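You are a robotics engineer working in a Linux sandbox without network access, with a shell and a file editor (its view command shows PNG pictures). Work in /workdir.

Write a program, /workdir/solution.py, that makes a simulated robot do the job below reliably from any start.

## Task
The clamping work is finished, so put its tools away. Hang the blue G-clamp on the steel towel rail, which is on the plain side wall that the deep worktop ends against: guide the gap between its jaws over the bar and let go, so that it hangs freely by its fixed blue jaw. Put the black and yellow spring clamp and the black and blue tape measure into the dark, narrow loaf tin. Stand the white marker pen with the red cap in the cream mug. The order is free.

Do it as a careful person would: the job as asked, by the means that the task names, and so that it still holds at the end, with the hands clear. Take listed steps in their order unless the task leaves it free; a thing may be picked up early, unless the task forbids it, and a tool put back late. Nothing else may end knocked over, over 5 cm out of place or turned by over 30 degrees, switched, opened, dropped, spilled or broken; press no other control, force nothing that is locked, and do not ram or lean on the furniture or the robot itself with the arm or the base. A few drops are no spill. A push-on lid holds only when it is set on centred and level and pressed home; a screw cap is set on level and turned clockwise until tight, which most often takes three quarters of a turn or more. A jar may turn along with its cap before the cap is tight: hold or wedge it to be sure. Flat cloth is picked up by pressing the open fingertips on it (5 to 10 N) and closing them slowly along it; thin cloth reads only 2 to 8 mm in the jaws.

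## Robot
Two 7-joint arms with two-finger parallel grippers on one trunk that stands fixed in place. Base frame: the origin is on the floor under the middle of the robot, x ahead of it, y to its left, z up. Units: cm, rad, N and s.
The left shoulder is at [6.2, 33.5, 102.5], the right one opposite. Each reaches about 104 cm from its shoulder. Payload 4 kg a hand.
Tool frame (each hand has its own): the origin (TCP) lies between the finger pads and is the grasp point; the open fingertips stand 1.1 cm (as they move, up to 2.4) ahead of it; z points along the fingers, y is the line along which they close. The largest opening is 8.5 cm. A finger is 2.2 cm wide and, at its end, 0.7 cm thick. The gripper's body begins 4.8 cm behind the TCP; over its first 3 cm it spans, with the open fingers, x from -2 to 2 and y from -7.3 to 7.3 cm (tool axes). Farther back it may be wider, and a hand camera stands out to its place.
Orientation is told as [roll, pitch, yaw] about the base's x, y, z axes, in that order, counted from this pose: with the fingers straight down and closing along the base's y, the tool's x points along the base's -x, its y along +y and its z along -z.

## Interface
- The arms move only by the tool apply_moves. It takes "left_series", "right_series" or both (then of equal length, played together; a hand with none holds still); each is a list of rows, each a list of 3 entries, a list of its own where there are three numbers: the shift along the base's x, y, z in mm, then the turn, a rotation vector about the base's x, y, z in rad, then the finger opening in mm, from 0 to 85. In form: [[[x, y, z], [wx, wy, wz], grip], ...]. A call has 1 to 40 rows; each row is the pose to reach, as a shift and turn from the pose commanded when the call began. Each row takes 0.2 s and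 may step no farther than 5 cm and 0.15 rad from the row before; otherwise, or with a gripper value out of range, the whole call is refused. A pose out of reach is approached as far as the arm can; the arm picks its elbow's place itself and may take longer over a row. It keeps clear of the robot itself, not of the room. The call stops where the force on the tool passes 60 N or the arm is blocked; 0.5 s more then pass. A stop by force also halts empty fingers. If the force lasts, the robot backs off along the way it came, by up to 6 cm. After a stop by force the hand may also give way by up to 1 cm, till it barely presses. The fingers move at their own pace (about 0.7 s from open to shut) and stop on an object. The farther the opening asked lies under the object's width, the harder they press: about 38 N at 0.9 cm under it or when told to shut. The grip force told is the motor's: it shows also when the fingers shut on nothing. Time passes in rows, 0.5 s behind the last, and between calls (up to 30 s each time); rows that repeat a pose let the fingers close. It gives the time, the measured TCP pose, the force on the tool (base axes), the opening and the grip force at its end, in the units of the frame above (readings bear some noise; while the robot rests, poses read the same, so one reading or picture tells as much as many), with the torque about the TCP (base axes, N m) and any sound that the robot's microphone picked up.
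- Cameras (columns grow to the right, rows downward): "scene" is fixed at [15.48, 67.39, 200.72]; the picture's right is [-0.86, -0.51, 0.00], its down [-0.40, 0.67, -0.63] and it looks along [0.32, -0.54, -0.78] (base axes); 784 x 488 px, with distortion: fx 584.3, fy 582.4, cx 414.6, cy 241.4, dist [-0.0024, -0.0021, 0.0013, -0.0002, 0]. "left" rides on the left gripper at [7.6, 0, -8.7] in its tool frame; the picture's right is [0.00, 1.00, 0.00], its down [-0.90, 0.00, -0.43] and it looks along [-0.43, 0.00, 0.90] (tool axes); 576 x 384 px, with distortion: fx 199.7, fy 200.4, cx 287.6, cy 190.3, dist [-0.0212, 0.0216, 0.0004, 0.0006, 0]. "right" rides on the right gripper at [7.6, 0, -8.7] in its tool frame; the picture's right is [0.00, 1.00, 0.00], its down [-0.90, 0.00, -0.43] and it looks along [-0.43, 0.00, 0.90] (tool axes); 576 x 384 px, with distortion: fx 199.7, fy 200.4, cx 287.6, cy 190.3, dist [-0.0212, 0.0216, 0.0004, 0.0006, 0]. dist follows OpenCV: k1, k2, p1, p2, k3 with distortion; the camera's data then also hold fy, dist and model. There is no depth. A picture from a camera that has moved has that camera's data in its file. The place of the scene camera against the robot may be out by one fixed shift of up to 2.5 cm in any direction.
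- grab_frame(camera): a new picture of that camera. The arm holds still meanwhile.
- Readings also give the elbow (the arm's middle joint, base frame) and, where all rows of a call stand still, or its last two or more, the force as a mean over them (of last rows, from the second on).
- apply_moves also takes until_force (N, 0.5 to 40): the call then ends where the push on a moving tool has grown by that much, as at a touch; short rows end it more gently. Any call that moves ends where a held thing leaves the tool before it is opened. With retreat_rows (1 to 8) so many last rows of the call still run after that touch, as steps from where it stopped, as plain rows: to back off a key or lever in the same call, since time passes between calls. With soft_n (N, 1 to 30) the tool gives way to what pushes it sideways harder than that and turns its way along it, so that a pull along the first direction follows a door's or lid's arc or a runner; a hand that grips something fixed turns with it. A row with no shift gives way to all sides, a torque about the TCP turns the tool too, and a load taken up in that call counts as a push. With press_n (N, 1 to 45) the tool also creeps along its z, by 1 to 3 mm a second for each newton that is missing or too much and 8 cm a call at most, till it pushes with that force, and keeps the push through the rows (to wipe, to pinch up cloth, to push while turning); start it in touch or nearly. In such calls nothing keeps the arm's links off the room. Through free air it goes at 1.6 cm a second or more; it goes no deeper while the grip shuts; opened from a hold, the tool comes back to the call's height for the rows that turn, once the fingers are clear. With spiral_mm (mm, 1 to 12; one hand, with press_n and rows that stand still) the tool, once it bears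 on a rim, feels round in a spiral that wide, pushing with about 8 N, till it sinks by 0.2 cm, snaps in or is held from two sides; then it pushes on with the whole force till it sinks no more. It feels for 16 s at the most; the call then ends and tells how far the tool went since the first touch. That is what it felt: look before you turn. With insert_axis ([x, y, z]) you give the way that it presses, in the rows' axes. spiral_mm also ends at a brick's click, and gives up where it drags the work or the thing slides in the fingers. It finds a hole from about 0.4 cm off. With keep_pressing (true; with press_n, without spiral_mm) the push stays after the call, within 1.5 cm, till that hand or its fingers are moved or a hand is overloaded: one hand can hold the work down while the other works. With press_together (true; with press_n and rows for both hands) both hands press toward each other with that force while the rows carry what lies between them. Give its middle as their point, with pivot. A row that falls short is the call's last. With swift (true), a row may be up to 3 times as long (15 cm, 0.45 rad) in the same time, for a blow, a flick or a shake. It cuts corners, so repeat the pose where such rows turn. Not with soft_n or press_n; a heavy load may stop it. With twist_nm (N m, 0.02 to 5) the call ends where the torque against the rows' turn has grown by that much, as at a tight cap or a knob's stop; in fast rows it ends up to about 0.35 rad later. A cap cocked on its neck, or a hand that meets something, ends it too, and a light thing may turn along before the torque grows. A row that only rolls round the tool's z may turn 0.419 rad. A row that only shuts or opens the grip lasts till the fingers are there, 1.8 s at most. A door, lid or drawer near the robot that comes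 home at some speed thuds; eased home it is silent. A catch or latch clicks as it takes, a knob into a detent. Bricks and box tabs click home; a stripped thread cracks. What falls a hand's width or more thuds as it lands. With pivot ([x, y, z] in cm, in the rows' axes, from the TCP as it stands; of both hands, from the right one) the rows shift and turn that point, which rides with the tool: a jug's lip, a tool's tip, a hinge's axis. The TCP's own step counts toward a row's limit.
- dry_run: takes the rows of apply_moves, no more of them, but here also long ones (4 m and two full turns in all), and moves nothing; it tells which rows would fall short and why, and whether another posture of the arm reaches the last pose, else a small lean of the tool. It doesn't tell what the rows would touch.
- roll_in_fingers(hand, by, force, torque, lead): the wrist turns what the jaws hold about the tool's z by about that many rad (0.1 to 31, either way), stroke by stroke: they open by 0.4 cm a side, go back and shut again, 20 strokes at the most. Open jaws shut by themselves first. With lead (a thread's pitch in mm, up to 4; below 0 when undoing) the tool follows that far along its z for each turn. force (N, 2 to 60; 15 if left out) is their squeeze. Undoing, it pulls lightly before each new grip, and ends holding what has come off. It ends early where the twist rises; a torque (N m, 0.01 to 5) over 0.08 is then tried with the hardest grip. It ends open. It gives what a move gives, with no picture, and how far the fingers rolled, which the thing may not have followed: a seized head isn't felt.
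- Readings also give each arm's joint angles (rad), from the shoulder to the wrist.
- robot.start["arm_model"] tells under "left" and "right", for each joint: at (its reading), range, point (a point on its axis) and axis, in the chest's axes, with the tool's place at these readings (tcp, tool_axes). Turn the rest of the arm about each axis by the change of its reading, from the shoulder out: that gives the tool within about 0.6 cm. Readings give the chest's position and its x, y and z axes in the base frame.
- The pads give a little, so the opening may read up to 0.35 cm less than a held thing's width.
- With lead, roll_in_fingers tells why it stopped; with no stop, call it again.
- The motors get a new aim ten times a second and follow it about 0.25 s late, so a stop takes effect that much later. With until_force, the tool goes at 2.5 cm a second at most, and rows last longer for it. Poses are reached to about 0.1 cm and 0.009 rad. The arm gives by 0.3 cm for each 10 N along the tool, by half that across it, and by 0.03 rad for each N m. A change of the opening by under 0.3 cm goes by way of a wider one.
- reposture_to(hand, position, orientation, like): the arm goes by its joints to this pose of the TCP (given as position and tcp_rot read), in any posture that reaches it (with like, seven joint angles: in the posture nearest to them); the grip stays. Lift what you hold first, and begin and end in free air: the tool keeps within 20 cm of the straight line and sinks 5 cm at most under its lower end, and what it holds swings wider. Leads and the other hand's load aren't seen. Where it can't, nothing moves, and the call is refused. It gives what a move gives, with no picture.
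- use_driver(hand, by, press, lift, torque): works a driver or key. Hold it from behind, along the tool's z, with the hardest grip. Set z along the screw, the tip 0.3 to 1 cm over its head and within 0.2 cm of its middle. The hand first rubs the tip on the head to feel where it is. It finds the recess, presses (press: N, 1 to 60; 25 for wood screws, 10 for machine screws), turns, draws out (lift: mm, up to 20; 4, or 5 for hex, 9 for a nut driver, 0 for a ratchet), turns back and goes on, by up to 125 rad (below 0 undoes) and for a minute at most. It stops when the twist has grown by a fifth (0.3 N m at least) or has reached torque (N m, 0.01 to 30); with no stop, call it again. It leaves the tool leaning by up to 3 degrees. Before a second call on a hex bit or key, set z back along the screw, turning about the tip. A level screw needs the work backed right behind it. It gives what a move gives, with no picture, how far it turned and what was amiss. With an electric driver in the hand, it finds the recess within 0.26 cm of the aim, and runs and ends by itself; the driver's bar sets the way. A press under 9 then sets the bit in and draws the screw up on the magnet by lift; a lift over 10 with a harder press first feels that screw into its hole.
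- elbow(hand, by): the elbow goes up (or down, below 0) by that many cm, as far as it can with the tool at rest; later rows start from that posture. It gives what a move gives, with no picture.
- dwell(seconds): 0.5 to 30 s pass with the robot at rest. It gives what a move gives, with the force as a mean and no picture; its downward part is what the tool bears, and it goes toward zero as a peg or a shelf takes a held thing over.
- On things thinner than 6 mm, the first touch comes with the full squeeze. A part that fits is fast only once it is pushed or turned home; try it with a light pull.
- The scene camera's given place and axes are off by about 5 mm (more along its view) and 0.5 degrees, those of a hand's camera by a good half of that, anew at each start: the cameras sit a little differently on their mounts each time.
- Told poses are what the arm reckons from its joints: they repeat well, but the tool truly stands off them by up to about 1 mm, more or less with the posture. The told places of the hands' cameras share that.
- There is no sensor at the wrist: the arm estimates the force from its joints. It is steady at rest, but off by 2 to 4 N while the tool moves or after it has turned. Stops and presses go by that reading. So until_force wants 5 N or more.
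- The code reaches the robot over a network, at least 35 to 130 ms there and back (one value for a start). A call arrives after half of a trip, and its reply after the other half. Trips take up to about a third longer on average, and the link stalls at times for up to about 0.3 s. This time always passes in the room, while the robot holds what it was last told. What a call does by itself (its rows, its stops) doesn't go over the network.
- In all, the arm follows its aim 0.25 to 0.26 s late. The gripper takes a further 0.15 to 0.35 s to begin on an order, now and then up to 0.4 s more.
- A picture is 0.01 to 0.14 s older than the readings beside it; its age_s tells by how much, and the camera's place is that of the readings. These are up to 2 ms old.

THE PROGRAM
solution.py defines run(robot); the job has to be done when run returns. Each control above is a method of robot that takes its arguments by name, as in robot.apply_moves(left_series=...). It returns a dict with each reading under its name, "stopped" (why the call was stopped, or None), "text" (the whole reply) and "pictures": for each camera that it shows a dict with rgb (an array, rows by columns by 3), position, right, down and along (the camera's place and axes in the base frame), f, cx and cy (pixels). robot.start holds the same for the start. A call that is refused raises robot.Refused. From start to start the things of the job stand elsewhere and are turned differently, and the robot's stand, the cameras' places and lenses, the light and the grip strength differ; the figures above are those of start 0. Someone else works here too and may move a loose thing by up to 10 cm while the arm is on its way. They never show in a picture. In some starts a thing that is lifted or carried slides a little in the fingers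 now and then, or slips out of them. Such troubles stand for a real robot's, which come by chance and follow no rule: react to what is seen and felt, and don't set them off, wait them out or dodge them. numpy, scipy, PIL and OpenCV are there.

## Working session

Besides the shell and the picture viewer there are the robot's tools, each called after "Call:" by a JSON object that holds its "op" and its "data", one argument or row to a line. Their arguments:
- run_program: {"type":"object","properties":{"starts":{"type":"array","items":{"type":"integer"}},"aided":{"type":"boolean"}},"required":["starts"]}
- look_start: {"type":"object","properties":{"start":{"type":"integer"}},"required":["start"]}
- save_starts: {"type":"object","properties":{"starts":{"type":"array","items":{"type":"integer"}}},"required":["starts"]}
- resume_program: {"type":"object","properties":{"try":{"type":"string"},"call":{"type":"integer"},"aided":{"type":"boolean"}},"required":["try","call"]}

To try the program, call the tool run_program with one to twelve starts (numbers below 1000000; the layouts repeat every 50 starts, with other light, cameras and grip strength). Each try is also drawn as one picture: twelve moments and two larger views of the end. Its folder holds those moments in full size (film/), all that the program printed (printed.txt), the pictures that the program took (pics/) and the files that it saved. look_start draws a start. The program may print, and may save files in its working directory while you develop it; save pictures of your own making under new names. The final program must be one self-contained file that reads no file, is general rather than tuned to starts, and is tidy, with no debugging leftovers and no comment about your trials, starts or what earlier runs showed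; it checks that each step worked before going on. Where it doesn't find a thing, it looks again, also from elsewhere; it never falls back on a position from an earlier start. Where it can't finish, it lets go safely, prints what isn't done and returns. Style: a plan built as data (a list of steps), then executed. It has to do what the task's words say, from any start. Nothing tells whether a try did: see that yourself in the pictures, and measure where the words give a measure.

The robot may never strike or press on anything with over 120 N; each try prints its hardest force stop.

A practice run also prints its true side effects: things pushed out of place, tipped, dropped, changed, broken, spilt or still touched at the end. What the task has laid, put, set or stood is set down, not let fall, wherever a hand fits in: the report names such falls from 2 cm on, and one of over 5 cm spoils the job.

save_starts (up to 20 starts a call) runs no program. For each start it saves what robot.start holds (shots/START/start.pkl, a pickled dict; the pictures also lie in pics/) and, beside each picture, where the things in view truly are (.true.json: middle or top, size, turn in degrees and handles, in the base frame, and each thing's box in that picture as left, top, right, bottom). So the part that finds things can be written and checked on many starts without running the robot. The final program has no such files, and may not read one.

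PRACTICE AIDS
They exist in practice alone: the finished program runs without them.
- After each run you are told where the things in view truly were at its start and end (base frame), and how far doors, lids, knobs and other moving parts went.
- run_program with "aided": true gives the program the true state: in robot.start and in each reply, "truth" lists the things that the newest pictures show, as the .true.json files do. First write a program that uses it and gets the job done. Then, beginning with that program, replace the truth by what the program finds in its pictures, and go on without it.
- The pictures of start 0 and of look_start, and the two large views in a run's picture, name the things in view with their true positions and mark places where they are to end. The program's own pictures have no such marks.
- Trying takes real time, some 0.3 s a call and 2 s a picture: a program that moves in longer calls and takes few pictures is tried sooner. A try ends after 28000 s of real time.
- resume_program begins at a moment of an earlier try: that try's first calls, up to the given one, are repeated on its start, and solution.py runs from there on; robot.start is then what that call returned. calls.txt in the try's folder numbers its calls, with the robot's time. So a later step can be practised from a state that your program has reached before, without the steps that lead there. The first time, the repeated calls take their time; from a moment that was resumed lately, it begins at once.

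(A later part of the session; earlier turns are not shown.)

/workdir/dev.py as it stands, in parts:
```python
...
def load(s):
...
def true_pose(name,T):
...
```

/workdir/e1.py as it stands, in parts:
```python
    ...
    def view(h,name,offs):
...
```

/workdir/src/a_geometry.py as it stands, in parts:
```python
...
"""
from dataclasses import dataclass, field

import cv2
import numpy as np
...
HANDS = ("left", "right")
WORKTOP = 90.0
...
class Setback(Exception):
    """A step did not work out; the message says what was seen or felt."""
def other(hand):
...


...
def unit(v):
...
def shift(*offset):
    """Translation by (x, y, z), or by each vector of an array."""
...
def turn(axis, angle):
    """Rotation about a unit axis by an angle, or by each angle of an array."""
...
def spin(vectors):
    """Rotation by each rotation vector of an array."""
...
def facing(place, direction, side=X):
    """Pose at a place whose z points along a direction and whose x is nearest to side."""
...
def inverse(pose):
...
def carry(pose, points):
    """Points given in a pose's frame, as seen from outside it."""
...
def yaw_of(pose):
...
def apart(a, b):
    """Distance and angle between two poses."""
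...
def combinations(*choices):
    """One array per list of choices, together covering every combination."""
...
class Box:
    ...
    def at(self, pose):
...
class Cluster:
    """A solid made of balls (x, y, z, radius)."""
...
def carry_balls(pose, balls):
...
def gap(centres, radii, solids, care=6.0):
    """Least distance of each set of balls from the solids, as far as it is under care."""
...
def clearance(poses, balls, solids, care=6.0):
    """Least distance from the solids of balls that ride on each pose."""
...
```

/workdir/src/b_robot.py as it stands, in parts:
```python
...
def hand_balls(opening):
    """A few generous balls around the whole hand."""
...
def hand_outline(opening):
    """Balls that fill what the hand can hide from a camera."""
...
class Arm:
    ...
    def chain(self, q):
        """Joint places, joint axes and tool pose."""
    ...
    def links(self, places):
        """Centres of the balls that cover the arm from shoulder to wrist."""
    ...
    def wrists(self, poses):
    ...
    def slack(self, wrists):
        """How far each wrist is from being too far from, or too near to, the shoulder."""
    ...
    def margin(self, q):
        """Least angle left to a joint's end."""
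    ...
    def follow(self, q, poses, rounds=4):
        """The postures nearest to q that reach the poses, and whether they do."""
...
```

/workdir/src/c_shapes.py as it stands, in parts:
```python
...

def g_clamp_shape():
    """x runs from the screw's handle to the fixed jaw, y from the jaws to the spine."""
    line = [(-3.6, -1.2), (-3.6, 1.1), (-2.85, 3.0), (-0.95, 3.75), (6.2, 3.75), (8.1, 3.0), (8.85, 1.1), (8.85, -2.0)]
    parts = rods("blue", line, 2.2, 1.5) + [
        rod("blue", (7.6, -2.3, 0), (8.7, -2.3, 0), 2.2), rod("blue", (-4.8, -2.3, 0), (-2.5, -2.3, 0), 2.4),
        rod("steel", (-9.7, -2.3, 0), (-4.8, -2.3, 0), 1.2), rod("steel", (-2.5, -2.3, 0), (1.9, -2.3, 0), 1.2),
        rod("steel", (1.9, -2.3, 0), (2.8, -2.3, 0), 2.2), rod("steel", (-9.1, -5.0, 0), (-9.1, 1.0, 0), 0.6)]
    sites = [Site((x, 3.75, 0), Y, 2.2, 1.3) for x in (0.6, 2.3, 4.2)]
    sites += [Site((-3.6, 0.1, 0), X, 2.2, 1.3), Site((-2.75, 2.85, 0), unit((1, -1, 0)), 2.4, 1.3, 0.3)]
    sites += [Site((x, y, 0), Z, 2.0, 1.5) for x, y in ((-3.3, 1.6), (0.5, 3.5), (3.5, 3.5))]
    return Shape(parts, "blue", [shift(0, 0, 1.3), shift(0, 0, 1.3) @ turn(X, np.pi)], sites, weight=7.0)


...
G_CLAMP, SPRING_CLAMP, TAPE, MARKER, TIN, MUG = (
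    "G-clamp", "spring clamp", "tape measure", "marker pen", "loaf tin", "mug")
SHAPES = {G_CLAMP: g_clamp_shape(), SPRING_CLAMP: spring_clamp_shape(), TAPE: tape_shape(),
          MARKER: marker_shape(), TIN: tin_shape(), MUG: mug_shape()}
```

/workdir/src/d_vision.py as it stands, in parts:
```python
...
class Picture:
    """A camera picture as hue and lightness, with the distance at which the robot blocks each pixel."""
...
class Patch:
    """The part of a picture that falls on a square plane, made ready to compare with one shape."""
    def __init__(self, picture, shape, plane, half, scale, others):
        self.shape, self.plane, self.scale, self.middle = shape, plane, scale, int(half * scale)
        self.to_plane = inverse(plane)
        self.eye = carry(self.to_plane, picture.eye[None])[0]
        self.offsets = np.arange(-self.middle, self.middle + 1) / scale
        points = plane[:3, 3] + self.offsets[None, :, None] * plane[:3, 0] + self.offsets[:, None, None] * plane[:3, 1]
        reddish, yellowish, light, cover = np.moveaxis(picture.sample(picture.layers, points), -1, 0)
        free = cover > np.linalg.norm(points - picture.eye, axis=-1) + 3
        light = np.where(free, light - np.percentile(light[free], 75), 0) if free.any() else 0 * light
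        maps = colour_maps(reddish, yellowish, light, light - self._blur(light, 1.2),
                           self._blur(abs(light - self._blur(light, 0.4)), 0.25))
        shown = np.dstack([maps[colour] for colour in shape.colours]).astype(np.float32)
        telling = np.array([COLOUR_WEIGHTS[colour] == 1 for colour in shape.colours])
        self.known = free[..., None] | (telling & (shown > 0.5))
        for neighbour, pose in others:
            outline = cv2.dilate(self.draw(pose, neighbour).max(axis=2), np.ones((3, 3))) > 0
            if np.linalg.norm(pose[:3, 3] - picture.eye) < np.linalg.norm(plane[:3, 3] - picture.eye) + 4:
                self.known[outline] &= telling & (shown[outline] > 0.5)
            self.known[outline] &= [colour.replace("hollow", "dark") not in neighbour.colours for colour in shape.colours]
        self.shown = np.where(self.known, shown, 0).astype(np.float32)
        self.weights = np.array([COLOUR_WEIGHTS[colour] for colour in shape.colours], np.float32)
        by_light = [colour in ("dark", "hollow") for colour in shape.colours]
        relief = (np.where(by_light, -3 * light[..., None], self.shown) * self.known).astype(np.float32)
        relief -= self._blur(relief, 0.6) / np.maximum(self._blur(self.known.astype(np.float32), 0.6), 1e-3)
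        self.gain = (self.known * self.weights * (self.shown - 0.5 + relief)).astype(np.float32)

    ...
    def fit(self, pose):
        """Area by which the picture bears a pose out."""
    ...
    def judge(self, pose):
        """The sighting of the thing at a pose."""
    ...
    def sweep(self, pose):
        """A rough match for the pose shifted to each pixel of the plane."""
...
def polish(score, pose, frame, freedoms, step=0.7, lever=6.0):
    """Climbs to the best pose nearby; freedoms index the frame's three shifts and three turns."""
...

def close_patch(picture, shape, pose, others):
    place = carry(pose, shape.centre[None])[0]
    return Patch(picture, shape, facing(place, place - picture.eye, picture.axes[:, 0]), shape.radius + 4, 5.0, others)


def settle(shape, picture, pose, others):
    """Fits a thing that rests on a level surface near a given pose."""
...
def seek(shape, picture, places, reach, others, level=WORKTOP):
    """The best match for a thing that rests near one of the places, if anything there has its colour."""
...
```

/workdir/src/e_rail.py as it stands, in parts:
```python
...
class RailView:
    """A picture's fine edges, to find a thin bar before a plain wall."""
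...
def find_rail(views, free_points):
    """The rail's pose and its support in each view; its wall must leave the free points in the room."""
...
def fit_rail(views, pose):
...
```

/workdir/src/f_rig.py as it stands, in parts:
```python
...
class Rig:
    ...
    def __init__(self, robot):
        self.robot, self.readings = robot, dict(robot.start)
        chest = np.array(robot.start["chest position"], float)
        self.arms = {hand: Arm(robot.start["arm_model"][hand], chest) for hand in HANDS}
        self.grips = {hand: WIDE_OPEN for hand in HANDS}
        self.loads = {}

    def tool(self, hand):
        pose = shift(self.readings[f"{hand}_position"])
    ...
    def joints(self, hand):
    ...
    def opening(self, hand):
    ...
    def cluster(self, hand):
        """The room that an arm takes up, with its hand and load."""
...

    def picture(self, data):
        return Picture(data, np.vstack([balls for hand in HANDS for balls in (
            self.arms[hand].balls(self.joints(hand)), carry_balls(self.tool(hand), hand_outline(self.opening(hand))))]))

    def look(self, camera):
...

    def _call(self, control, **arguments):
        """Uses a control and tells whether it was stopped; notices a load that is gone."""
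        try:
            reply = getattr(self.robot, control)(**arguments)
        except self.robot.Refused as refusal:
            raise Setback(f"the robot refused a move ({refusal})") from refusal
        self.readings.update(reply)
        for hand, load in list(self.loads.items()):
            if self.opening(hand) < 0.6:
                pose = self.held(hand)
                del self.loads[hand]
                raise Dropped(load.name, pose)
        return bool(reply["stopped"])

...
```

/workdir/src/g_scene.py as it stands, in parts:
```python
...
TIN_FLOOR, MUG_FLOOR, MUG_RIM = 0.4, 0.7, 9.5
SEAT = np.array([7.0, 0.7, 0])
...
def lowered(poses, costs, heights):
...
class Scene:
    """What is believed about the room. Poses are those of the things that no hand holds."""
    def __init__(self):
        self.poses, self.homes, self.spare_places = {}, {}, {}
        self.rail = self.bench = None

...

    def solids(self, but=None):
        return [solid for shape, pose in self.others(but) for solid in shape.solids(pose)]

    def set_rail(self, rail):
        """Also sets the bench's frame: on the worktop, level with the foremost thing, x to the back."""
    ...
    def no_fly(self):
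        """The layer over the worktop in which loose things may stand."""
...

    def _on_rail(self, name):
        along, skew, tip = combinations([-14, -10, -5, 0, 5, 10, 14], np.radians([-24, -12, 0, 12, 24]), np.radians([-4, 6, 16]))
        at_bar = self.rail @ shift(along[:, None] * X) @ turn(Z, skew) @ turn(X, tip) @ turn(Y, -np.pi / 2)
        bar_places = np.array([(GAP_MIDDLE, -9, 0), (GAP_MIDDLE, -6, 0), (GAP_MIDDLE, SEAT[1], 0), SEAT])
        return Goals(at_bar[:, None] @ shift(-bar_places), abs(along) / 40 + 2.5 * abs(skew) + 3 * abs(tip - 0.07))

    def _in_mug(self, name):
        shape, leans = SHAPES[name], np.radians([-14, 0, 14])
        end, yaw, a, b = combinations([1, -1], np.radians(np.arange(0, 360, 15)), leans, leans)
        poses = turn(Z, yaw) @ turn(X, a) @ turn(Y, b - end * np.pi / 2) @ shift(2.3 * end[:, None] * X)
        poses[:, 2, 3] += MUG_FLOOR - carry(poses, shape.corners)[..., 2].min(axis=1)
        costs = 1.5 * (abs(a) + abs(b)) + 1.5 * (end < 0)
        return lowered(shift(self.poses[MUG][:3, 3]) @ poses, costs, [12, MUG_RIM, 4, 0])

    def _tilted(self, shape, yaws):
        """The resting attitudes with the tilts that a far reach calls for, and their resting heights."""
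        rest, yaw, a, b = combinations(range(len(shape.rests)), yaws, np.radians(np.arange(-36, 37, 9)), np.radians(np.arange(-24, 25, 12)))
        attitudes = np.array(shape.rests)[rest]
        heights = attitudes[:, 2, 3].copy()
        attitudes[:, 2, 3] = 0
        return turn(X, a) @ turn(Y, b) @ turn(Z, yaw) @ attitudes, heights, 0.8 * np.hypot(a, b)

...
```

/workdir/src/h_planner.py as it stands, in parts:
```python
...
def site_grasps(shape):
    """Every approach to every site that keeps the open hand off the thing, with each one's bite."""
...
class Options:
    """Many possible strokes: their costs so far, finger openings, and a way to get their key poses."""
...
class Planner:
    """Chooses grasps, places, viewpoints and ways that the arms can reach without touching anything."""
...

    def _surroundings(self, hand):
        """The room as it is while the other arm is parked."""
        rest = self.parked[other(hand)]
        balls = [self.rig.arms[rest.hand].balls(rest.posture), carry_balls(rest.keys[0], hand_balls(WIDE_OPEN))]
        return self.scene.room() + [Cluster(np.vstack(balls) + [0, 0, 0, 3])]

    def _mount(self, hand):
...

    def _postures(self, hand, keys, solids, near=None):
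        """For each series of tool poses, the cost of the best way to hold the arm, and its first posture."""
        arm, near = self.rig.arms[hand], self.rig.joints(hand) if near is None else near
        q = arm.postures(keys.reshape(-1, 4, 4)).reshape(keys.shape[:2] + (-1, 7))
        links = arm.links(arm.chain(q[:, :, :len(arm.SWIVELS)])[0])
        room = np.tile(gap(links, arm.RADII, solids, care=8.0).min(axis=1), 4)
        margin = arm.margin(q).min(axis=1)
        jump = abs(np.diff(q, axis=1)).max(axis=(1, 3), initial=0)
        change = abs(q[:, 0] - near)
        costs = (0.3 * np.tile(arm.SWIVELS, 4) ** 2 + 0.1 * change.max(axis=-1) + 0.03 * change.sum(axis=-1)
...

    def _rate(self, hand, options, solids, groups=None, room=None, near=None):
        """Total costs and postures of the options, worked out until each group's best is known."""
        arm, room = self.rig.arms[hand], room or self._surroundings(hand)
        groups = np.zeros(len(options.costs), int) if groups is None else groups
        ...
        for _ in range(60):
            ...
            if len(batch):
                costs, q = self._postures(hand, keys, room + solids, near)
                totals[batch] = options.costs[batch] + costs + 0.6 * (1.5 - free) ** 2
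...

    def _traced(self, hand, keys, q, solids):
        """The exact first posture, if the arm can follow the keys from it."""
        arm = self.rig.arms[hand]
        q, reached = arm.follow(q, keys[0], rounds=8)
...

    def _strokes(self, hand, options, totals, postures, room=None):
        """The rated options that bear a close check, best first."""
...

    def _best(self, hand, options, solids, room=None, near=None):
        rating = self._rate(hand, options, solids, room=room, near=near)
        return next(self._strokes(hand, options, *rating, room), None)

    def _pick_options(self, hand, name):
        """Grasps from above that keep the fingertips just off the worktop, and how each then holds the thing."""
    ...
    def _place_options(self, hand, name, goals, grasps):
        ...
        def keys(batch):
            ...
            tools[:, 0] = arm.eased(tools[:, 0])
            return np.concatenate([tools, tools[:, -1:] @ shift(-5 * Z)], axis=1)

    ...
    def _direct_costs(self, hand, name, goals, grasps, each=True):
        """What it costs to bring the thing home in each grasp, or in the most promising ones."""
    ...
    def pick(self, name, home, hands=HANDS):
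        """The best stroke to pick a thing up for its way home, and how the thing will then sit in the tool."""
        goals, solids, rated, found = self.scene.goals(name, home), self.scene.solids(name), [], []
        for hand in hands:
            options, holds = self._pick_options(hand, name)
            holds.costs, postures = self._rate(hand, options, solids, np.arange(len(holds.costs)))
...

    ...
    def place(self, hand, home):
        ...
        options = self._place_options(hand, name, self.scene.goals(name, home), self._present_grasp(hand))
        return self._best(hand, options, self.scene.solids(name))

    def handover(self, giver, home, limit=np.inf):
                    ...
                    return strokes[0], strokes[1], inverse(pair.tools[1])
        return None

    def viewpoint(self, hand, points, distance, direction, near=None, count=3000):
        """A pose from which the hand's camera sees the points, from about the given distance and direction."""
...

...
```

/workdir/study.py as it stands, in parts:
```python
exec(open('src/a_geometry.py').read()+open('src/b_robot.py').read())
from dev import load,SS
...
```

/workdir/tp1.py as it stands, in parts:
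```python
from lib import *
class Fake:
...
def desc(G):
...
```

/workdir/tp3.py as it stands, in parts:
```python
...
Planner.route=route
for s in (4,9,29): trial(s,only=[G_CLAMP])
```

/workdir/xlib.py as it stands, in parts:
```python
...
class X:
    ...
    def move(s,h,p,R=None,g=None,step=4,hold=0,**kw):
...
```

```bash
cd /workdir; python - <<'E'
import re
p='src/h_planner.py'; s=open(p).read()
a=s.index("    def viewpoint(")
s=s[:a]+'''    def sweep(self, stroke):
        """Balls around all that an arm passes through in a stroke."""
        arm, q, balls = self.rig.arms[stroke.hand], stroke.posture, []
        for key in stroke.keys:
            q = arm.follow(q, key, rounds=8)[0]
            balls += [arm.balls(q), carry_balls(key, hand_balls(stroke.opening))]
        return np.vstack(balls)

    def viewpoint(self, hand, points, distance, direction, beside=None, count=5000):
        """A pose from which the hand's camera sees the points, from about the given distance and direction.

        beside is a stroke that the other arm is about to make.
        """
        arm, middle, burden = self.rig.arms[hand], points.mean(axis=0), self.rig.burden(hand)
        wanted = unit(unit(direction) + self.random.normal(size=(count, 3)) * self.random.uniform(0, 0.7, (count, 1)))
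        reach = self.random.uniform(0.9, 1.3, count) + self.random.exponential(0.15, count)
        cameras = facing(middle + wanted * distance * reach[:, None], -wanted, self.random.normal(size=(count, 3)))
        cameras = cameras @ spin(self.random.uniform([-0.55, -0.4, 0], [0.05, 0.4, 0], (count, 3)))
        tools = cameras @ inverse(CAMERA_IN_TOOL)
        rival = self.sweep(beside) if beside else self.rig.cluster(other(hand)).balls
        rays = unit(carry(inverse(cameras), points))
        seen = (abs(rays[..., 0]) < 1.25 * rays[..., 2]) & (abs(rays[..., 1]) < 0.85 * rays[..., 2])
        seen &= ~hidden(CAMERA_IN_TOOL[None, :3, 3], carry(inverse(tools), points), burden)
        seen &= ~hidden(cameras[:, :3, 3], points[None], rival[::2])
        askew = np.arccos(np.clip(wanted @ unit(direction), -1, 1))
        costs = 4 * (1 - seen.mean(axis=1)) + 1.5 * askew + 1.5 * reach
        solids, room = self.scene.solids() + [self.scene.no_fly()], self._present_room(hand) + [Cluster(rival + [0, 0, 0, 7])]
        costs[(seen.mean(axis=1) < 0.5) | (arm.slack(arm.wrists(tools)) < 3)] = np.inf
        fair = np.flatnonzero(np.isfinite(costs))
        costs[fair[clearance(tools[fair], burden, room + solids) < 3]] = np.inf
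        options = Options(costs, np.full(count, self.rig.opening(hand)), lambda batch: tools[batch, None])
        return self._best(hand, options, solids, room)

    def route(self, hand, goal):
        """Postures from the present one to the goal, between which the joints can go straight."""
        arm, start, burden = self.rig.arms[hand], self.rig.joints(hand), self.rig.burden(hand)
        solids = self.scene.room() + self.scene.solids() + [self.rig.cluster(other(hand))]

        def room(q):
            places, _, poses = arm.chain(q)
            return np.minimum(gap(arm.links(places), arm.RADII, solids) - 1,
                              clearance(poses, burden, solids + [self.scene.no_fly(), self._mount(hand)]))

        ends = np.array([start, goal])
        tight = room(ends)[:, None] - 0.3

        def passable(a, b):
            way = np.linspace(a, b, 3 + int(abs(b - a).sum() / 0.08))
            return (room(way) > np.minimum((tight + 8 * cdist(ends, way, "chebyshev")).min(axis=0), 3.0)).all()

        if passable(start, goal):
            return ends
        samples = start + (goal - start) * self.random.uniform(-0.2, 1.2, (900, 1)).clip(0, 1)
        samples += self.random.normal(size=samples.shape) * self.random.uniform(0, 0.9, (len(samples), 1)) ** 2
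        poses = arm.chain(samples)[2]
        open_air = self.random.normal(arm.shoulder * [1, 0.5, 1] + [42, 0, 32], 8, (len(samples), 3))
        poses[:, :3, 3] += self.random.uniform(0, 1, (len(samples), 1)) * (open_air - poses[:, :3, 3])
        samples = arm.follow(samples, poses)[0]
        nodes = np.vstack([ends, samples[(arm.margin(samples) > 0.15) & (room(samples) > 4)][:150]])
        lengths, checked = cdist(nodes, nodes) + 0.3, set()
        for _ in range(1500):
            before, path = dijkstra(lengths, indices=0, return_predecessors=True)[1], [1]
            while path[0] > 0:
                path.insert(0, before[path[0]])
            if path[0] < 0:
                break
            for edge in sorted(set(zip(path, path[1:])) - checked, key=min):
                if not passable(*nodes[list(edge)]):
                    lengths[edge] = lengths[edge[::-1]] = 0
                    break
                checked.add(edge)
            else:
                return nodes[path]
        raise Setback(f"no free way was found for the {hand} arm")
'''
s=s.replace('''    def _surroundings(self, hand):
        """The room as it is while the other arm is parked."""
        rest = self.parked[other(hand)]
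        balls = [self.rig.arms[rest.hand].balls(rest.posture), carry_balls(rest.keys[0], hand_balls(WIDE_OPEN))]
        return self.scene.room() + [Cluster(np.vstack(balls) + [0, 0, 0, 3])]
''','''    def _usual_room(self, hand):
        """The room as it is while the other arm is parked."""
        return self.scene.room() + [Cluster(self.sweep(self.parked[other(hand)]) + [0, 0, 0, 3])]

    def _present_room(self, hand):
        return self.scene.room() + [Cluster(self.rig.cluster(other(hand)).balls + [0, 0, 0, 3])]
''')
s=s.replace("self._surroundings(hand)","self._usual_room(hand)")
s=s.replace("def _postures(self, hand, keys, solids, near=None):","def _postures(self, hand, keys, solids):")
s=s.replace("arm, near = self.rig.arms[hand], self.rig.joints(hand) if near is None else near","arm = self.rig.arms[hand]")
s=s.replace("change = abs(q[:, 0] - near)","change = abs(q[:, 0] - self.rig.joints(hand))")
s=s.replace("groups=None, room=None, near=None):","groups=None, room=None):").replace("room + solids, near)","room + solids)")
s=s.replace('''    def _best(self, hand, options, solids, room=None, near=None):
        rating = self._rate(hand, options, solids, room=room, near=near)
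''','''    def _best(self, hand, options, solids, room):
        rating = self._rate(hand, options, solids, room=room)
''')
s=s.replace("return self._best(hand, options, self.scene.solids(name))","return self._best(hand, options, self.scene.solids(name), self._present_room(hand))")
s=s.replace("return np.concatenate([tools, tools[:, -1:] @ shift(-5 * Z)], axis=1)","return np.concatenate([tools, tools[:, [-1, 0]] @ shift(-5 * Z)], axis=1)")
open(p,'w').write(s)

p='src/a_geometry.py'; s=open(p).read()
s+='''

def hidden(eyes, points, balls):
    """For each eye and each of its points, whether a ball lies in the line of sight."""
    lines = points - eyes[:, None]
    lengths, rays = np.linalg.norm(lines, axis=-1), unit(lines)
    blocked = np.zeros(lengths.shape, bool)
    for *centre, radius in balls:
        offsets = (centre - eyes)[:, None]
        along, distance = (rays * offsets).sum(axis=-1), np.linalg.norm(offsets, axis=-1)
        blocked |= (distance > radius + 2) & (along > 0) & (along < lengths) & (distance ** 2 - along ** 2 < radius ** 2)
    return blocked
'''
open(p,'w').write(s)

p='src/g_scene.py'; s=open(p).read()
a=s.index("    def _in_mug("); b=s.index("    def _tilted(")
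s=s[:a]+'''    def _in_mug(self, name):
        """The pen goes in cap up, foot first."""
        leans = np.radians([-20, -10, 0, 10, 20])
        yaw, a, b = combinations(np.radians(np.arange(0, 360, 15)), leans[1:-1], leans)
        poses = turn(Z, yaw) @ turn(X, a) @ turn(Y, b - np.pi / 2) @ shift(2.3 * X)
        poses[:, 2, 3] += MUG_FLOOR - carry(poses, SHAPES[name].corners)[..., 2].min(axis=1)
        return lowered(shift(self.poses[MUG][:3, 3]) @ poses, 1.5 * abs(a) + 6 * b ** 2, [12, MUG_RIM, 4, 0])

'''+s[b:]
open(p,'w').write(s)
E
sed -i 's/^from lib import \*/from lib import *\nimport warnings; warnings.simplefilter("ignore")/' tp1.py
(python tp1.py $(seq 0 19) > /tmp/a.txt 2>&1 &); python tp1.py $(seq 20 39) > /tmp/b.txt 2>&1; sleep 15; cat /tmp/a.txt /tmp/b.txt | cut -d'|' -f1,2,5; grep FAIL /tmp/a.txt /tmp/b.txt
```

```text
0 | G-:R(2,4 y) l15 r0 c5.2 >L(-3,1 z) put l84 c0.9 v4 4s | ma:L(5,-0 y) l16 r15 c2.2 put l80 c0.6 v2 0s
1 | G-:L(-4,-0 x) l30 r0 c4.7 >R(3,3 z) put l39 c1.2 v1 2s | ma:L(5,0 y) l30 r0 c1.4 put l60 c0.4 v1 1s
2 | G-:R(-4,-0 x) l30 r0 c5.4 >L(4,3 z) put l99 c1.8 v4 2s | ma:L(5,-0 y) l8 r7 c1.6 put l90 c0.5 v2 0s
3 | G-:R(2,4 y) l0 r0 c5.4 >L(-3,1 z) put l84 c1.3 v5 4s | ma:L(5,0 y) l0 r0 c1.5 put l80 c0.6 v3 1s
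4 | G-:R(-4,0 x) l15 r0 c3.3 FAIL no free way was found for the right arm 2s | ma:L(5,0 y) l15 r0 c1.3 put l75 c0.4 v1 0s
5 | G-:L(-3,3 x) l17 r7 c6.0 >R(3,3 z) put l24 c1.1 v2 2s | ma:L(5,-0 y) l0 r0 c1.5 put l80 c0.9 v1 1s
6 | G-:L(-4,0 x) l31 r7 c4.7 put l87 c2.4 v3 1s | ma:L(5,0 y) l15 r0 c2.2 put l75 c0.9 v2 3s
7 | G-:L(-4,0 x) l15 r0 c4.0 put l88 c2.6 v4 4s | ma: FAIL no grasp of the marker pen leads to the mug 5s
8 | G-:L(-4,0 x) l30 r0 c3.2 put l87 c2.2 v3 1s | ma:L(5,0 y) l15 r0 c1.6 put l75 c0.5 v3 1s
9 | G-:L(-4,0 x) l30 r0 c3.0 put l87 c2.3 v4 4s | ma:L(5,-0 y) l0 r0 c1.2 put l80 c0.6 v1 0s
10 | G-:L(-4,0 x) l0 r0 c5.3 >R(3,3 z) put l24 c1.2 v2 2s | ma:L(5,-0 y) l0 r0 c1.3 put l90 c0.8 v2 1s
11 | G-:R(-4,0 x) l30 r0 c2.7 put l87 c1.6 v2 1s | ma:L(5,-0 y) l0 r0 c2.2 put l80 c0.8 v3 1s
12 | G-:R(-4,0 x) l15 r0 c2.2 put l88 c1.6 v4 1s | ma:L(4,-0 y) l15 r0 c2.4 put l85 c1.5 v2 0s
13 | G-:R(3,4 y) l45 r0 c7.5 >L(-3,2 z) >R(3,3 z) put l39 c1.2 v3 2s | ma:L(5,0 y) l0 r0 c1.3 put l80 c0.8 v0 0s
14 | G-:R(2,4 y) l0 r0 c5.5 >L(-3,1 z) put l84 c1.6 v5 4s | ma:L(5,-0 y) l0 r0 c1.1 put l80 c0.6 v1 1s
15 | G-:L(-4,0 x) l30 r0 c2.9 put l87 c1.4 v3 1s | ma: FAIL no grasp of the marker pen leads to the mug 3s
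16 | G-:R(2,4 y) l15 r0 c5.3 >L(-3,1 z) put l84 c1.3 v5 4s | ma:L(5,0 y) l0 r0 c1.2 put l80 c0.6 v2 1s
17 | G-:L(1,4 y) l45 r0 c5.4 >R(-3,1 z) put l84 c1.1 v2 2s | ma:L(4,-0 y) l17 r7 c3.2 put l85 c1.6 v2 1s
18 | G-:L(-4,0 x) l30 r0 c2.8 put l87 c1.9 v3 1s | ma:L(5,-0 y) l0 r0 c1.2 put l80 c0.6 v2 1s
19 | G-:R(-4,0 x) l15 r0 c5.5 >L(4,3 z) put l99 c1.9 v3 5s | ma:L(5,-0 y) l0 r0 c1.4 put l80 c0.6 v2 1s
20 | G-:L(2,4 y) l30 r0 c5.4 >R(-3,1 z) put l84 c1.0 v3 2s | ma:L(5,0 y) l0 r0 c1.4 put l80 c0.6 v2 1s
21 | G-:R(-4,0 x) l0 r0 c2.3 put l90 c1.5 v4 2s | ma:L(5,0 y) l0 r0 c1.2 put l80 c0.5 v2 1s
22 | G-:R(-4,0 x) l15 r0 c3.1 put l91 c2.2 v3 1s | ma:L(5,-0 y) l0 r0 c2.1 put l80 c0.6 v2 0s
23 | G-:R(-4,-0 x) l30 r0 c5.7 >L(4,3 z) put l99 c2.1 v4 4s | ma:L(5,-0 y) l0 r0 c1.4 put l80 c0.7 v2 1s
24 | G-:L(-4,0 x) l30 r0 c2.9 put l87 c1.8 v2 1s | ma:L(5,-0 y) l0 r0 c1.3 put l80 c0.8 v2 1s
25 | G-:L(-4,0 x) l30 r0 c3.3 put l87 c2.6 v4 3s | ma:L(5,0 y) l30 r0 c1.6 put l60 c0.5 v2 1s
26 | G-:L(2,4 y) l0 r0 c5.0 >R(-3,1 z) put l84 c1.0 v4 3s | ma:L(5,-0 y) l8 r7 c1.6 put l80 c0.6 v1 1s
27 | G-:L(-4,0 x) l31 r7 c4.1 put l87 c2.3 v4 3s | ma:L(5,0 y) l15 r0 c1.7 put l65 c0.6 v2 1s
28 | G-:L(-4,0 x) l30 r0 c2.8 put l87 c1.8 v4 2s | ma: FAIL no grasp of the marker pen leads to the mug 3s
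29 | G-:L(4,4 y) l15 r0 c5.5 >R(-4,-0 x) put l87 c1.2 v4 9s | ma:L(5,0 y) l0 r0 c1.3 put l80 c0.6 v2 1s
30 | G-:R(-4,0 x) l0 r0 c2.4 put l90 c1.5 v4 3s | ma:L(5,-0 y) l0 r0 c1.4 put l80 c0.8 v2 1s
31 | G-:L(2,4 y) l30 r0 c5.3 >R(-3,1 z) put l84 c1.1 v4 2s | ma:L(5,-0 y) l8 r7 c1.6 put l90 c0.6 v1 1s
32 | G-:R(-4,0 x) l0 r0 c2.7 put l90 c2.4 v5 3s | ma:L(5,0 y) l15 r0 c1.3 put l75 c0.3 v2 1s
33 | G-:L(1,4 y) l45 r0 c5.5 >R(-3,1 z) put l84 c1.1 v3 2s | ma:L(5,0 y) l0 r0 c1.1 put l80 c0.6 v1 0s
34 | G-:L(-4,0 x) l30 r0 c3.3 put l87 c2.3 v4 1s | ma:L(5,-0 y) l0 r0 c1.2 put l80 c0.6 v2 0s
35 | G-:L(-4,0 x) l30 r0 c2.9 put l87 c1.9 v4 1s | ma:L(5,0 y) l15 r0 c1.7 put l75 c0.5 v2 1s
36 | G-:R(-4,0 x) l31 r7 c3.4 put l87 c1.4 v3 2s | ma:L(5,0 y) l15 r0 c1.2 put l75 c0.4 v1 1s
37 | G-:R(-4,0 x) l30 r0 c2.0 put l87 c0.9 v2 1s | ma:L(5,0 y) l15 r0 c1.2 put l75 c0.5 v1 1s
38 | G-:L(-4,0 x) l17 r7 c4.4 put l88 c2.5 v2 1s | ma:L(5,-0 y) l0 r0 c1.4 put l80 c0.8 v2 1s
39 | G-:L(-4,0 x) l15 r0 c3.6 put l88 c2.7 v2 1s | ma:L(5,-0 y) l0 r0 c1.2 put l80 c0.6 v1 0s
/tmp/a.txt:4 | G-:R(-4,0 x) l15 r0 c3.3 FAIL no free way was found for the right arm 2s | sp:R(-2,-3 y) l8 r7 c3.5 put l27 c2.6 z3.2 v2 6s | ta:L(0,0 y) l15 r0 c1.8 put l28 c1.0 z3.9 v2 3s | ma:L(5,0 y) l15 r0 c1.3 put l75 c0.4 v1 0s
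/tmp/a.txt:7 | G-:L(-4,0 x) l15 r0 c4.0 put l88 c2.6 v4 4s | sp:L(-2,3 y) l8 r7 c3.8 put l27 c2.8 z3.2 v1 5s | ta:L(0,0 y) l15 r0 c2.0 put l3 c1.1 z4.2 v1 2s | ma: FAIL no grasp of the marker pen leads to the mug 5s
/tmp/a.txt:15 | G-:L(-4,0 x) l30 r0 c2.9 put l87 c1.4 v3 1s | sp:L(-2,-3 y) l15 r0 c3.6 put l33 c2.8 z3.2 v0 4s | ta:L(0,0 y) l0 r0 c1.7 put l24 c0.9 z3.9 v1 2s | ma: FAIL no grasp of the marker pen leads to the mug 3s
/tmp/b.txt:28 | G-:L(-4,0 x) l30 r0 c2.8 put l87 c1.8 v4 2s | sp:L(-2,-3 y) l8 r7 c3.7 put l27 c2.7 z3.2 v2 7s | ta:L(0,0 y) l15 r0 c1.6 put l28 c1.2 z3.9 v1 4s | ma: FAIL no grasp of the marker pen leads to the mug 3s
```

```bash
cd /workdir; cat > tp4.py <<'E'
from tp1 import *
for s in (7,15,28,17):
    d,T=load(s); rig=Rig(Fake(d)); sc=Scene()
    sc.poses={n:true_pose(n,T) for n in SHAPES}; sc.spare_places=dict(sc.poses); sc.set_rail(true_pose('towel rail',T)); pl=Planner(rig,sc)
    print(s,sc.poses[MARKER][:3,3],np.degrees(yaw_of(sc.poses[MARKER])),sc.poses[MUG][:3,3])
    goals=sc.goals(MARKER,MUG)
    for h in HANDS:
        o,hh=pl._pick_options(h,MARKER); c,_=pl._rate(h,o,sc.solids(MARKER),np.arange(len(o.costs)))
        print(' ',h,sorted({(desc(inverse(t)),int(np.degrees(np.arcsin(t[0,2])))) for t,k in zip(hh.tools,c) if np.isfinite(k)}))
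        g=pl.site_grasps[MARKER][0]; c=pl._direct_costs(h,MARKER,goals,g)
        print('   place',sorted({(desc(inverse(t)),int(np.degrees(np.arcsin(t[0,2]))),round(k,1)) for t,k in zip(g.tools,c) if np.isfinite(k) and t[2,2]<0}))
E
python tp4.py; sed -i 's/(4,9,29)/(4,)/' tp3.py; python tp3.py
```

```text
right [-0.51  0.56 -0.93  1.36 -2.51 -1.26 -0.79] [-1.97  0.84  0.35  2.4  -1.16  1.8  -1.34]
[ 60.68 -34.4  104.88] [] [(50, 0.8)]
[ 64.93 -47.57 101.02] [] [(50, -2.4)]
[ 65.   -60.05  97.64] [] [(50, -6.0)]
[ 61.56 -70.14  94.26] [] [(3, 2.0), (7, 1.0), (50, -9.5)]
[ 55.55 -76.8   90.73] [(4, 0.7), (6, 0.3)] [(3, -4.7), (4, 2.6), (6, 1.8), (7, -2.6), (50, -11.6)]
[ 48.06 -79.61  87.42] [(4, -4.6), (6, 0.3)] [(3, -7.5), (4, 0.2), (6, 0.8), (7, -6.2), (50, -11.2)]
[ 40.24 -78.75  85.14] [(3, 2.9), (4, -2.5)] [(3, -6.6), (7, -9.3), (50, -6.3)]
[ 33.16 -75.12  84.89] [(4, -1.9)] [(3, -2.7), (7, -10.5), (50, 1.4)]
[ 27.46 -70.28  87.4 ] [(4, 0.6), (5, 2.3)] [(3, 2.6), (7, -8.9)]
[ 22.94 -66.01  92.81] [] [(7, -3.9)]
[ 18.42 -63.62 100.46] [(7, 3.9)] []
11 50
4 | G-:R(-4,0 x) l15 r0 c3.3 FAIL no free way was found for the right arm 2sTraceback (most recent call last):
  File "/workdir/tp4.py", line 4, in <module>
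    sc.poses={n:true_pose(n,T) for n in SHAPES}; sc.spare_places=dict(sc.poses); sc.set_rail(true_pose('towel rail',T)); pl=Planner(rig,sc)
                                                                                 ~~~~~~~~~~~^^^^^^^^^^^^^^^^^^^^^^^^^^^
  File "/workdir/src/g_scene.py", line 38, in set_rail
    depths = carry(inverse(rail), np.array([pose[:3, 3] for pose in self.spare_places.values()] or [80 * X]))[:, 0]
                                            ~~~~^^^^^^^
TypeError: 'NoneType' object is not subscriptable
```

```bash
cd /workdir; python - <<'E'
p='src/h_planner.py'; s=open(p).read()
a=s.index("        samples = start + (goal - start)"); b=s.index("        lengths, checked")
s=s[:a]+'''        count = 900
        samples = start + (goal - start) * self.random.uniform(-0.4, 1.4, (count, 1)).clip(0, 1)
        samples += self.random.normal(size=samples.shape) * self.random.uniform(0, 0.9, (count, 1)) ** 2
        poses = arm.chain(samples)[2]
        open_air = self.random.normal(arm.shoulder * [1, 0.6, 1] + [35, 0, 35], 14, (count, 3))
        poses[:, :3, 3] += self.random.uniform(0, 1, (count, 1)) * (open_air - poses[:, :3, 3])
        samples = arm.follow(samples, poses)[0]
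        nodes = np.vstack([ends, samples[(arm.margin(samples) > 0.15) & (room(samples) > 3.5)][:150]])
'''+s[b:]
open(p,'w').write(s)
E
sed -i 's/sc.poses={n:true_pose(n,T) for n in SHAPES};/sc.poses={n:true_pose(n,T) for n in SHAPES if true_pose(n,T) is not None}\n    if MUG not in sc.poses: print(s,"no mug"); continue\n    pass;/' tp4.py; python tp4.py;  python tp3.py
```

```text
7 no mug
15 no mug
28 no mug
17 [45.3 41.6 90.9] 53.0 [41.9 54.  90. ]
  left [('(-4,0 y)', -14), ('(-5,-0 y)', 0), ('(-5,-0 y)', 14), ('(-5,-0 y)', 44), ('(-5,0 y)', 0), ('(3,-0 y)', 14), ('(4,-0 y)', 14)]
   place [('(4,-0 y)', -89, np.float64(1.2)), ('(4,-0 y)', -74, np.float64(1.0)), ('(4,-0 y)', -74, np.float64(1.2)), ('(4,-0 y)', -59, np.float64(1.3)), ('(4,-0 y)', -59, np.float64(1.4)), ('(4,-0 y)', -14, np.float64(1.5)), ('(4,-0 y)', 0, np.float64(1.9)), ('(4,0 y)', 0, np.float64(1.6)), ('(5,-0 y)', -89, np.float64(0.5)), ('(5,-0 y)', -89, np.float64(0.6)), ('(5,-0 y)', -74, np.float64(0.3)), ('(5,-0 y)', -74, np.float64(0.4)), ('(5,-0 y)', -59, np.float64(0.3)), ('(5,-0 y)', -59, np.float64(0.4)), ('(5,-0 y)', -44, np.float64(0.4)), ('(5,-0 y)', -44, np.float64(0.5)), ('(5,-0 y)', -29, np.float64(0.5)), ('(5,-0 y)', -29, np.float64(0.6)), ('(5,-0 y)', -14, np.float64(0.5)), ('(5,-0 y)', -14, np.float64(0.6)), ('(5,-0 y)', 0, np.float64(0.8)), ('(5,0 y)', 0, np.float64(1.0)), ('(5,0 y)', 14, np.float64(1.7)), ('(5,0 y)', 14, np.float64(1.9))]
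  right []
   place [('(4,-0 y)', -14, np.float64(1.5)), ('(4,-0 y)', -14, np.float64(1.9)), ('(4,-0 y)', 0, np.float64(2.5)), ('(4,0 y)', 0, np.float64(1.6)), ('(5,-0 y)', -44, np.float64(2.0)), ('(5,-0 y)', -44, np.float64(2.2)), ('(5,-0 y)', -29, np.float64(1.1)), ('(5,-0 y)', -29, np.float64(1.3)), ('(5,-0 y)', -14, np.float64(0.7)), ('(5,-0 y)', -14, np.float64(1.0)), ('(5,-0 y)', 0, np.float64(0.7)), ('(5,0 y)', 0, np.float64(1.2)), ('(5,0 y)', 14, np.float64(1.7)), ('(5,0 y)', 14, np.float64(2.1))]
4 | G-:R(-4,0 x) l15 r0 c3.3 put l91 c2.4 v5 3s
```

```bash
cd /workdir; python - <<'E'
p='src/h_planner.py'; s=open(p).read()
s=s.replace('''    def _best(self, hand, options, solids, room):
        rating = self._rate(hand, options, solids, room=room)
        return next(self._strokes(hand, options, *rating, room), None)
''','''    def _best(self, hand, options, solids, room):
        """The best of the options to which the arm has a way from where it is."""
        strokes = self._strokes(hand, options, *self._rate(hand, options, solids, room=room), room)
        return next((stroke for stroke in islice(strokes, 4) if self.route(hand, stroke.posture) is not None), None)
''')
s=s.replace('''        raise Setback(f"no free way was found for the {hand} arm")
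''','''        return None
''')
s=s.replace('''between which the joints can go straight."""''','''between which the joints can go straight, if there are any."""''')
s=s.replace('''        goals, solids, rated, found = self.scene.goals(name, home), self.scene.solids(name), [], []
''','''        goals, solids, rated, found = self.scene.goals(name, home), self.scene.solids(name), [], []
        self.onward.clear()
''')
open(p,'w').write(s)
p='src/a_geometry.py'; s=open(p).read()
s=s.replace("from dataclasses import dataclass, field\n","from dataclasses import dataclass, field\nfrom itertools import islice\n")
open(p,'w').write(s)

p='src/d_vision.py'; s=open(p).read()
s=s.replace('''            if np.linalg.norm(pose[:3, 3] - picture.eye) < np.linalg.norm(plane[:3, 3] - picture.eye) + 4:
''','''            nearer = np.linalg.norm(pose[:3, 3] - picture.eye) < np.linalg.norm(plane[:3, 3] - picture.eye) + 4
            if nearer and not (neighbour.walls and neighbour.parts[0].box.at(pose).distance(plane[:3, 3]) < 0):
''')
s=s.replace('''def close_patch(picture, shape, pose, others):
    place = carry(pose, shape.centre[None])[0]
    return Patch(picture, shape, facing(place, place - picture.eye, picture.axes[:, 0]), shape.radius + 4, 5.0, others)
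''','''def close_patch(picture, shape, poses, others):
    """A patch that faces the camera and takes in the thing at a pose, or at each of several."""
    places = carry(poses, shape.centre[None]).reshape(-1, 3)
    middle = places.mean(axis=0)
    half = shape.radius + 4 + np.linalg.norm(places - middle, axis=1).max()
    return Patch(picture, shape, facing(middle, middle - picture.eye, picture.axes[:, 0]), half, min(5.0, 100 / half), others)
''')
open(p,'w').write(s)

p='src/f_rig.py'; s=open(p).read()
s=s.replace('''        self.loads = {}
''','''        self.loads = {}
        self.scene_shift = np.zeros(3)
''',1)
a=s.index("    def picture(self"); b=s.index("    def _call(")
s=s[:a]+'''    def look(self, camera, masking_loads=False):
        """A new picture, in which the robot, and if wished what it holds, is marked as blocking the view."""
        data = dict(self.robot.grab_frame(camera=camera)["pictures"][camera])
        if camera == "scene":
            data["position"] = data["position"] + self.scene_shift
        balls = [self.arms[hand].balls(self.joints(hand)) for hand in HANDS]
        balls += [carry_balls(self.tool(hand), hand_outline(self.opening(hand))) for hand in HANDS]
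        if masking_loads:
            balls += [carry_balls(self.held(hand), SHAPES[load.name].balls + [0, 0, 0, 0.7]) for hand, load in self.loads.items()]
        return Picture(data, np.vstack(balls))

'''+s[b:]
open(p,'w').write(s)

p='src/g_scene.py'; s=open(p).read()
s=s.replace('''    def solids(self, but=None):''','''    def move(self, name, pose):
        """Notes where a thing rests; what has been put into it goes along."""
        old = self.poses.get(name, pose)
        if SHAPES[name].symmetric and old[:3, 0] @ pose[:3, 0] < 0:
            pose = pose @ turn(Z, np.pi)
        for each in [each for each, home in self.homes.items() if home == name]:
            self.poses[each] = pose @ inverse(old) @ self.poses[each]
        self.poses[name] = self.last_seen[name] = pose

    def forget(self, name):
        self.poses.pop(name, None)
        self.homes.pop(name, None)

    def solids(self, but=None):''')
s=s.replace("self.poses, self.homes, self.spare_places = {}, {}, {}","self.poses, self.homes, self.last_seen, self.spare_places = {}, {}, {}, {}")
s=s.replace("for pose in self.spare_places.values()] or","for pose in self.last_seen.values()] or")
s=s.replace('''    def _on_rail(self, name):''','''    def settled_poses(self, name, home):
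        """Poses in which a thing may have come to rest on the rail or in the mug."""
        if home == RAIL:
            along, swing = combinations(np.arange(-18, 18.1, 0.75), np.radians([-20, -10, 0, 10, 20]))
            return self.rail @ shift(along[:, None] * X) @ turn(X, swing) @ turn(Y, -np.pi / 2) @ shift(-SEAT)
        yaw, lean = combinations(np.radians(np.arange(0, 360, 15)), np.radians([8, 16, 23, 30]))
        rim = shift(self.poses[MUG][:3, 3]) @ turn(Z, yaw) @ shift(2.5, 0, MUG_RIM) @ turn(Y, lean - np.pi / 2)
        return rim @ shift((6.7 - (MUG_RIM - MUG_FLOOR) / np.cos(lean))[:, None] * X)

    def _on_rail(self, name):''')
open(p,'w').write(s)
E
cat > src/i_eyes.py <<'E'


# ------------------------------------------------------------ keeping watch

SEEK_ORDER = [G_CLAMP, MUG, SPRING_CLAMP, TAPE, TIN, MARKER]
WITHIN_REACH = np.array([(x, y) for x in (15, 45, 75, 105) for y in range(-105, 106, 30)
                         if 15 < np.hypot(x - 6, abs(y) - 33) < 100], float)
SURE = 0.45


class Eyes:
    """Brings the scene and the loads up to date from pictures."""

    def __init__(self, rig, scene):
        self.rig, self.scene = rig, scene
        self.rail_views = []

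    def others(self, name):
        held = [(SHAPES[load.name], self.rig.held(hand)) for hand, load in self.rig.loads.items() if load.name != name]
        return self.scene.others(name) + held

    def spot(self, name, picture, reach=13):
        """The best match for a resting thing at or near the place where it is thought to be."""
        shape, pose, others = SHAPES[name], self.scene.poses[name], self.others(name)
        there = settle(shape, picture, pose, others)
        near = seek(shape, picture, [pose[:2, 3]], reach, others)
        return near if near.rank > there.rank + 0.05 else there

    def scan(self, picture, places):
        """Seeks the things that are missing around the places, and fits them again among their neighbours."""
        held = [load.name for load in self.rig.loads.values()]
        missing = [name for name in SEEK_ORDER if name not in self.scene.poses and name not in held]
        for name in missing * 2:
            if name in self.scene.poses:
                sighting = settle(SHAPES[name], picture, self.scene.poses[name], self.others(name))
            else:
                sighting = seek(SHAPES[name], picture, places, 16, self.others(name))
            if sighting.merit > SURE:
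                self.scene.move(name, sighting.pose)

    def refresh(self, picture, reach=45):
        """Fixes the loose things that a hand's camera sees well and close by, and tells their names."""
        fixed = []
        for name in SEEK_ORDER:
            pose = self.scene.poses.get(name)
            if pose is not None and name not in self.scene.homes and np.linalg.norm(pose[:3, 3] - picture.eye) < reach:
                sighting = self.spot(name, picture)
                if sighting.visible > 0.85 and sighting.merit > SURE:
                    self.scene.move(name, sighting.pose)
                    fixed.append(name)
        return fixed

    def confirm(self, name, picture):
        """Whether a resting thing is where it is thought to be; None if the picture does not show that place."""
        pose = self.scene.poses[name]
        patch = close_patch(picture, SHAPES[name], pose, self.others(name))
        expected = patch.judge(pose)
        if expected.visible < 0.4:
            return None
        sighting = self.spot(name, picture)
        return sighting.match > SURE and (displacement(SHAPES[name], pose, sighting.pose) < 1.0 or sighting.rank < expected.rank + 0.15)

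    def fit_load(self, hand, pictures):
        """Finds how a held thing sits in the fingers, and tells by how much that differs from what was thought."""
        load, tool = self.rig.loads[hand], self.rig.tool(hand)
        shape, believed, pads = SHAPES[load.name], self.rig.held(hand), tool @ shift(0, 0, 1)
        seeds = pads @ turn(Y, np.radians([0, -15, 15, -35, 35, -60, 60])) @ inverse(pads) @ believed
        patches = [close_patch(picture, shape, seeds[:3], self.others(load.name)) for picture in pictures]

        def score(pose):
            slip, angle = apart(inverse(pads) @ pose @ inverse(believed) @ pads, np.eye(4))
            return sum(patch.fit(pose) for patch in patches) - shape.radius * (0.03 * slip ** 2 + 0.5 * angle ** 2)

        pose = max((polish(score, seed, pads, [0, 2, 4]) for seed in seeds), key=score)
        pose = polish(score, pose, pads, [0, 2, 3, 4, 5], step=0.4)
        if score(pose) < score(believed) + 0.1 * shape.radius:
            return 0.0
        load.pose = inverse(tool) @ pose
        return displacement(shape, believed, pose)

    def add_rail_view(self, picture, afresh):
        """Fits the rail to this and the earlier views, and tells how well this one bears it out."""
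        views = self.rail_views + [RailView(picture)]
        results = [fit_rail(views, self.scene.rail)] if self.scene.rail is not None else []
        if afresh:
            joints = [self.rig.arms[hand].chain(self.rig.joints(hand))[0] for hand in HANDS]
            results.append(find_rail(views, np.vstack(joints + [pose[:3, 3] for pose in self.scene.poses.values()])))
        pose, supports = max(results, key=lambda result: sum(result[1]))
        if supports[-1] > 0.25:
            self.rail_views = views
            self.scene.set_rail(pose)
        return supports[-1] > 0.25

    def at_home(self, name, home, picture):
        """Whether a picture shows the thing at home; if so, its pose there is noted."""
        shape, others = SHAPES[name], self.others(name)
        if home == TIN:
            sighting = seek(shape, picture, [self.scene.poses[TIN][:2, 3]], 10, others, WORKTOP + TIN_FLOOR)
            inside = sighting.pose is not None and SHAPES[TIN].parts[0].box.at(self.scene.poses[TIN]).distance(sighting.pose[:3, 3]) < 0
        else:
            seeds = self.scene.settled_poses(name, home)
            patch = close_patch(picture, shape, seeds, others)
            seed = max(seeds, key=patch.fit)
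            patch = close_patch(picture, shape, seed, others)
            sighting = patch.judge(polish(patch.fit, seed, seed, list(range(6)), step=0.4))
            inside = displacement(shape, seed, sighting.pose) < 5
        if not (inside and sighting.merit > 0.25):
            return False
        self.scene.poses[name], self.scene.homes[name] = sighting.pose, home
        return True
E
python - <<'E'
p='/workdir/src/c_shapes.py'; s=open(p).read()
s=s.replace('''def g_clamp_shape():''','''def displacement(shape, start, end):
    """How far the farthest-moved corner of a thing goes between two poses."""
    ends = [end, end @ turn(Z, np.pi)] if shape.symmetric else [end]
    return min(np.linalg.norm(carry(each, shape.corners) - carry(start, shape.corners), axis=1).max() for each in ends)


def g_clamp_shape():''')
open(p,'w').write(s)
E
grep -n "symmetric" src/*.py | head -20
```

```text
src/c_shapes.py:59:    symmetric: bool = False
src/c_shapes.py:79:    ends = [end, end @ turn(Z, np.pi)] if shape.symmetric else [end]
src/c_shapes.py:140:    return Shape(parts, "dark", [np.eye(4)], walls=walls, symmetric=True)
src/d_vision.py:209:    yaws = np.radians(np.arange(0, 180 if shape.symmetric else 360, 12))
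src/g_scene.py:35:        if SHAPES[name].symmetric and old[:3, 0] @ pose[:3, 0] < 0:
```

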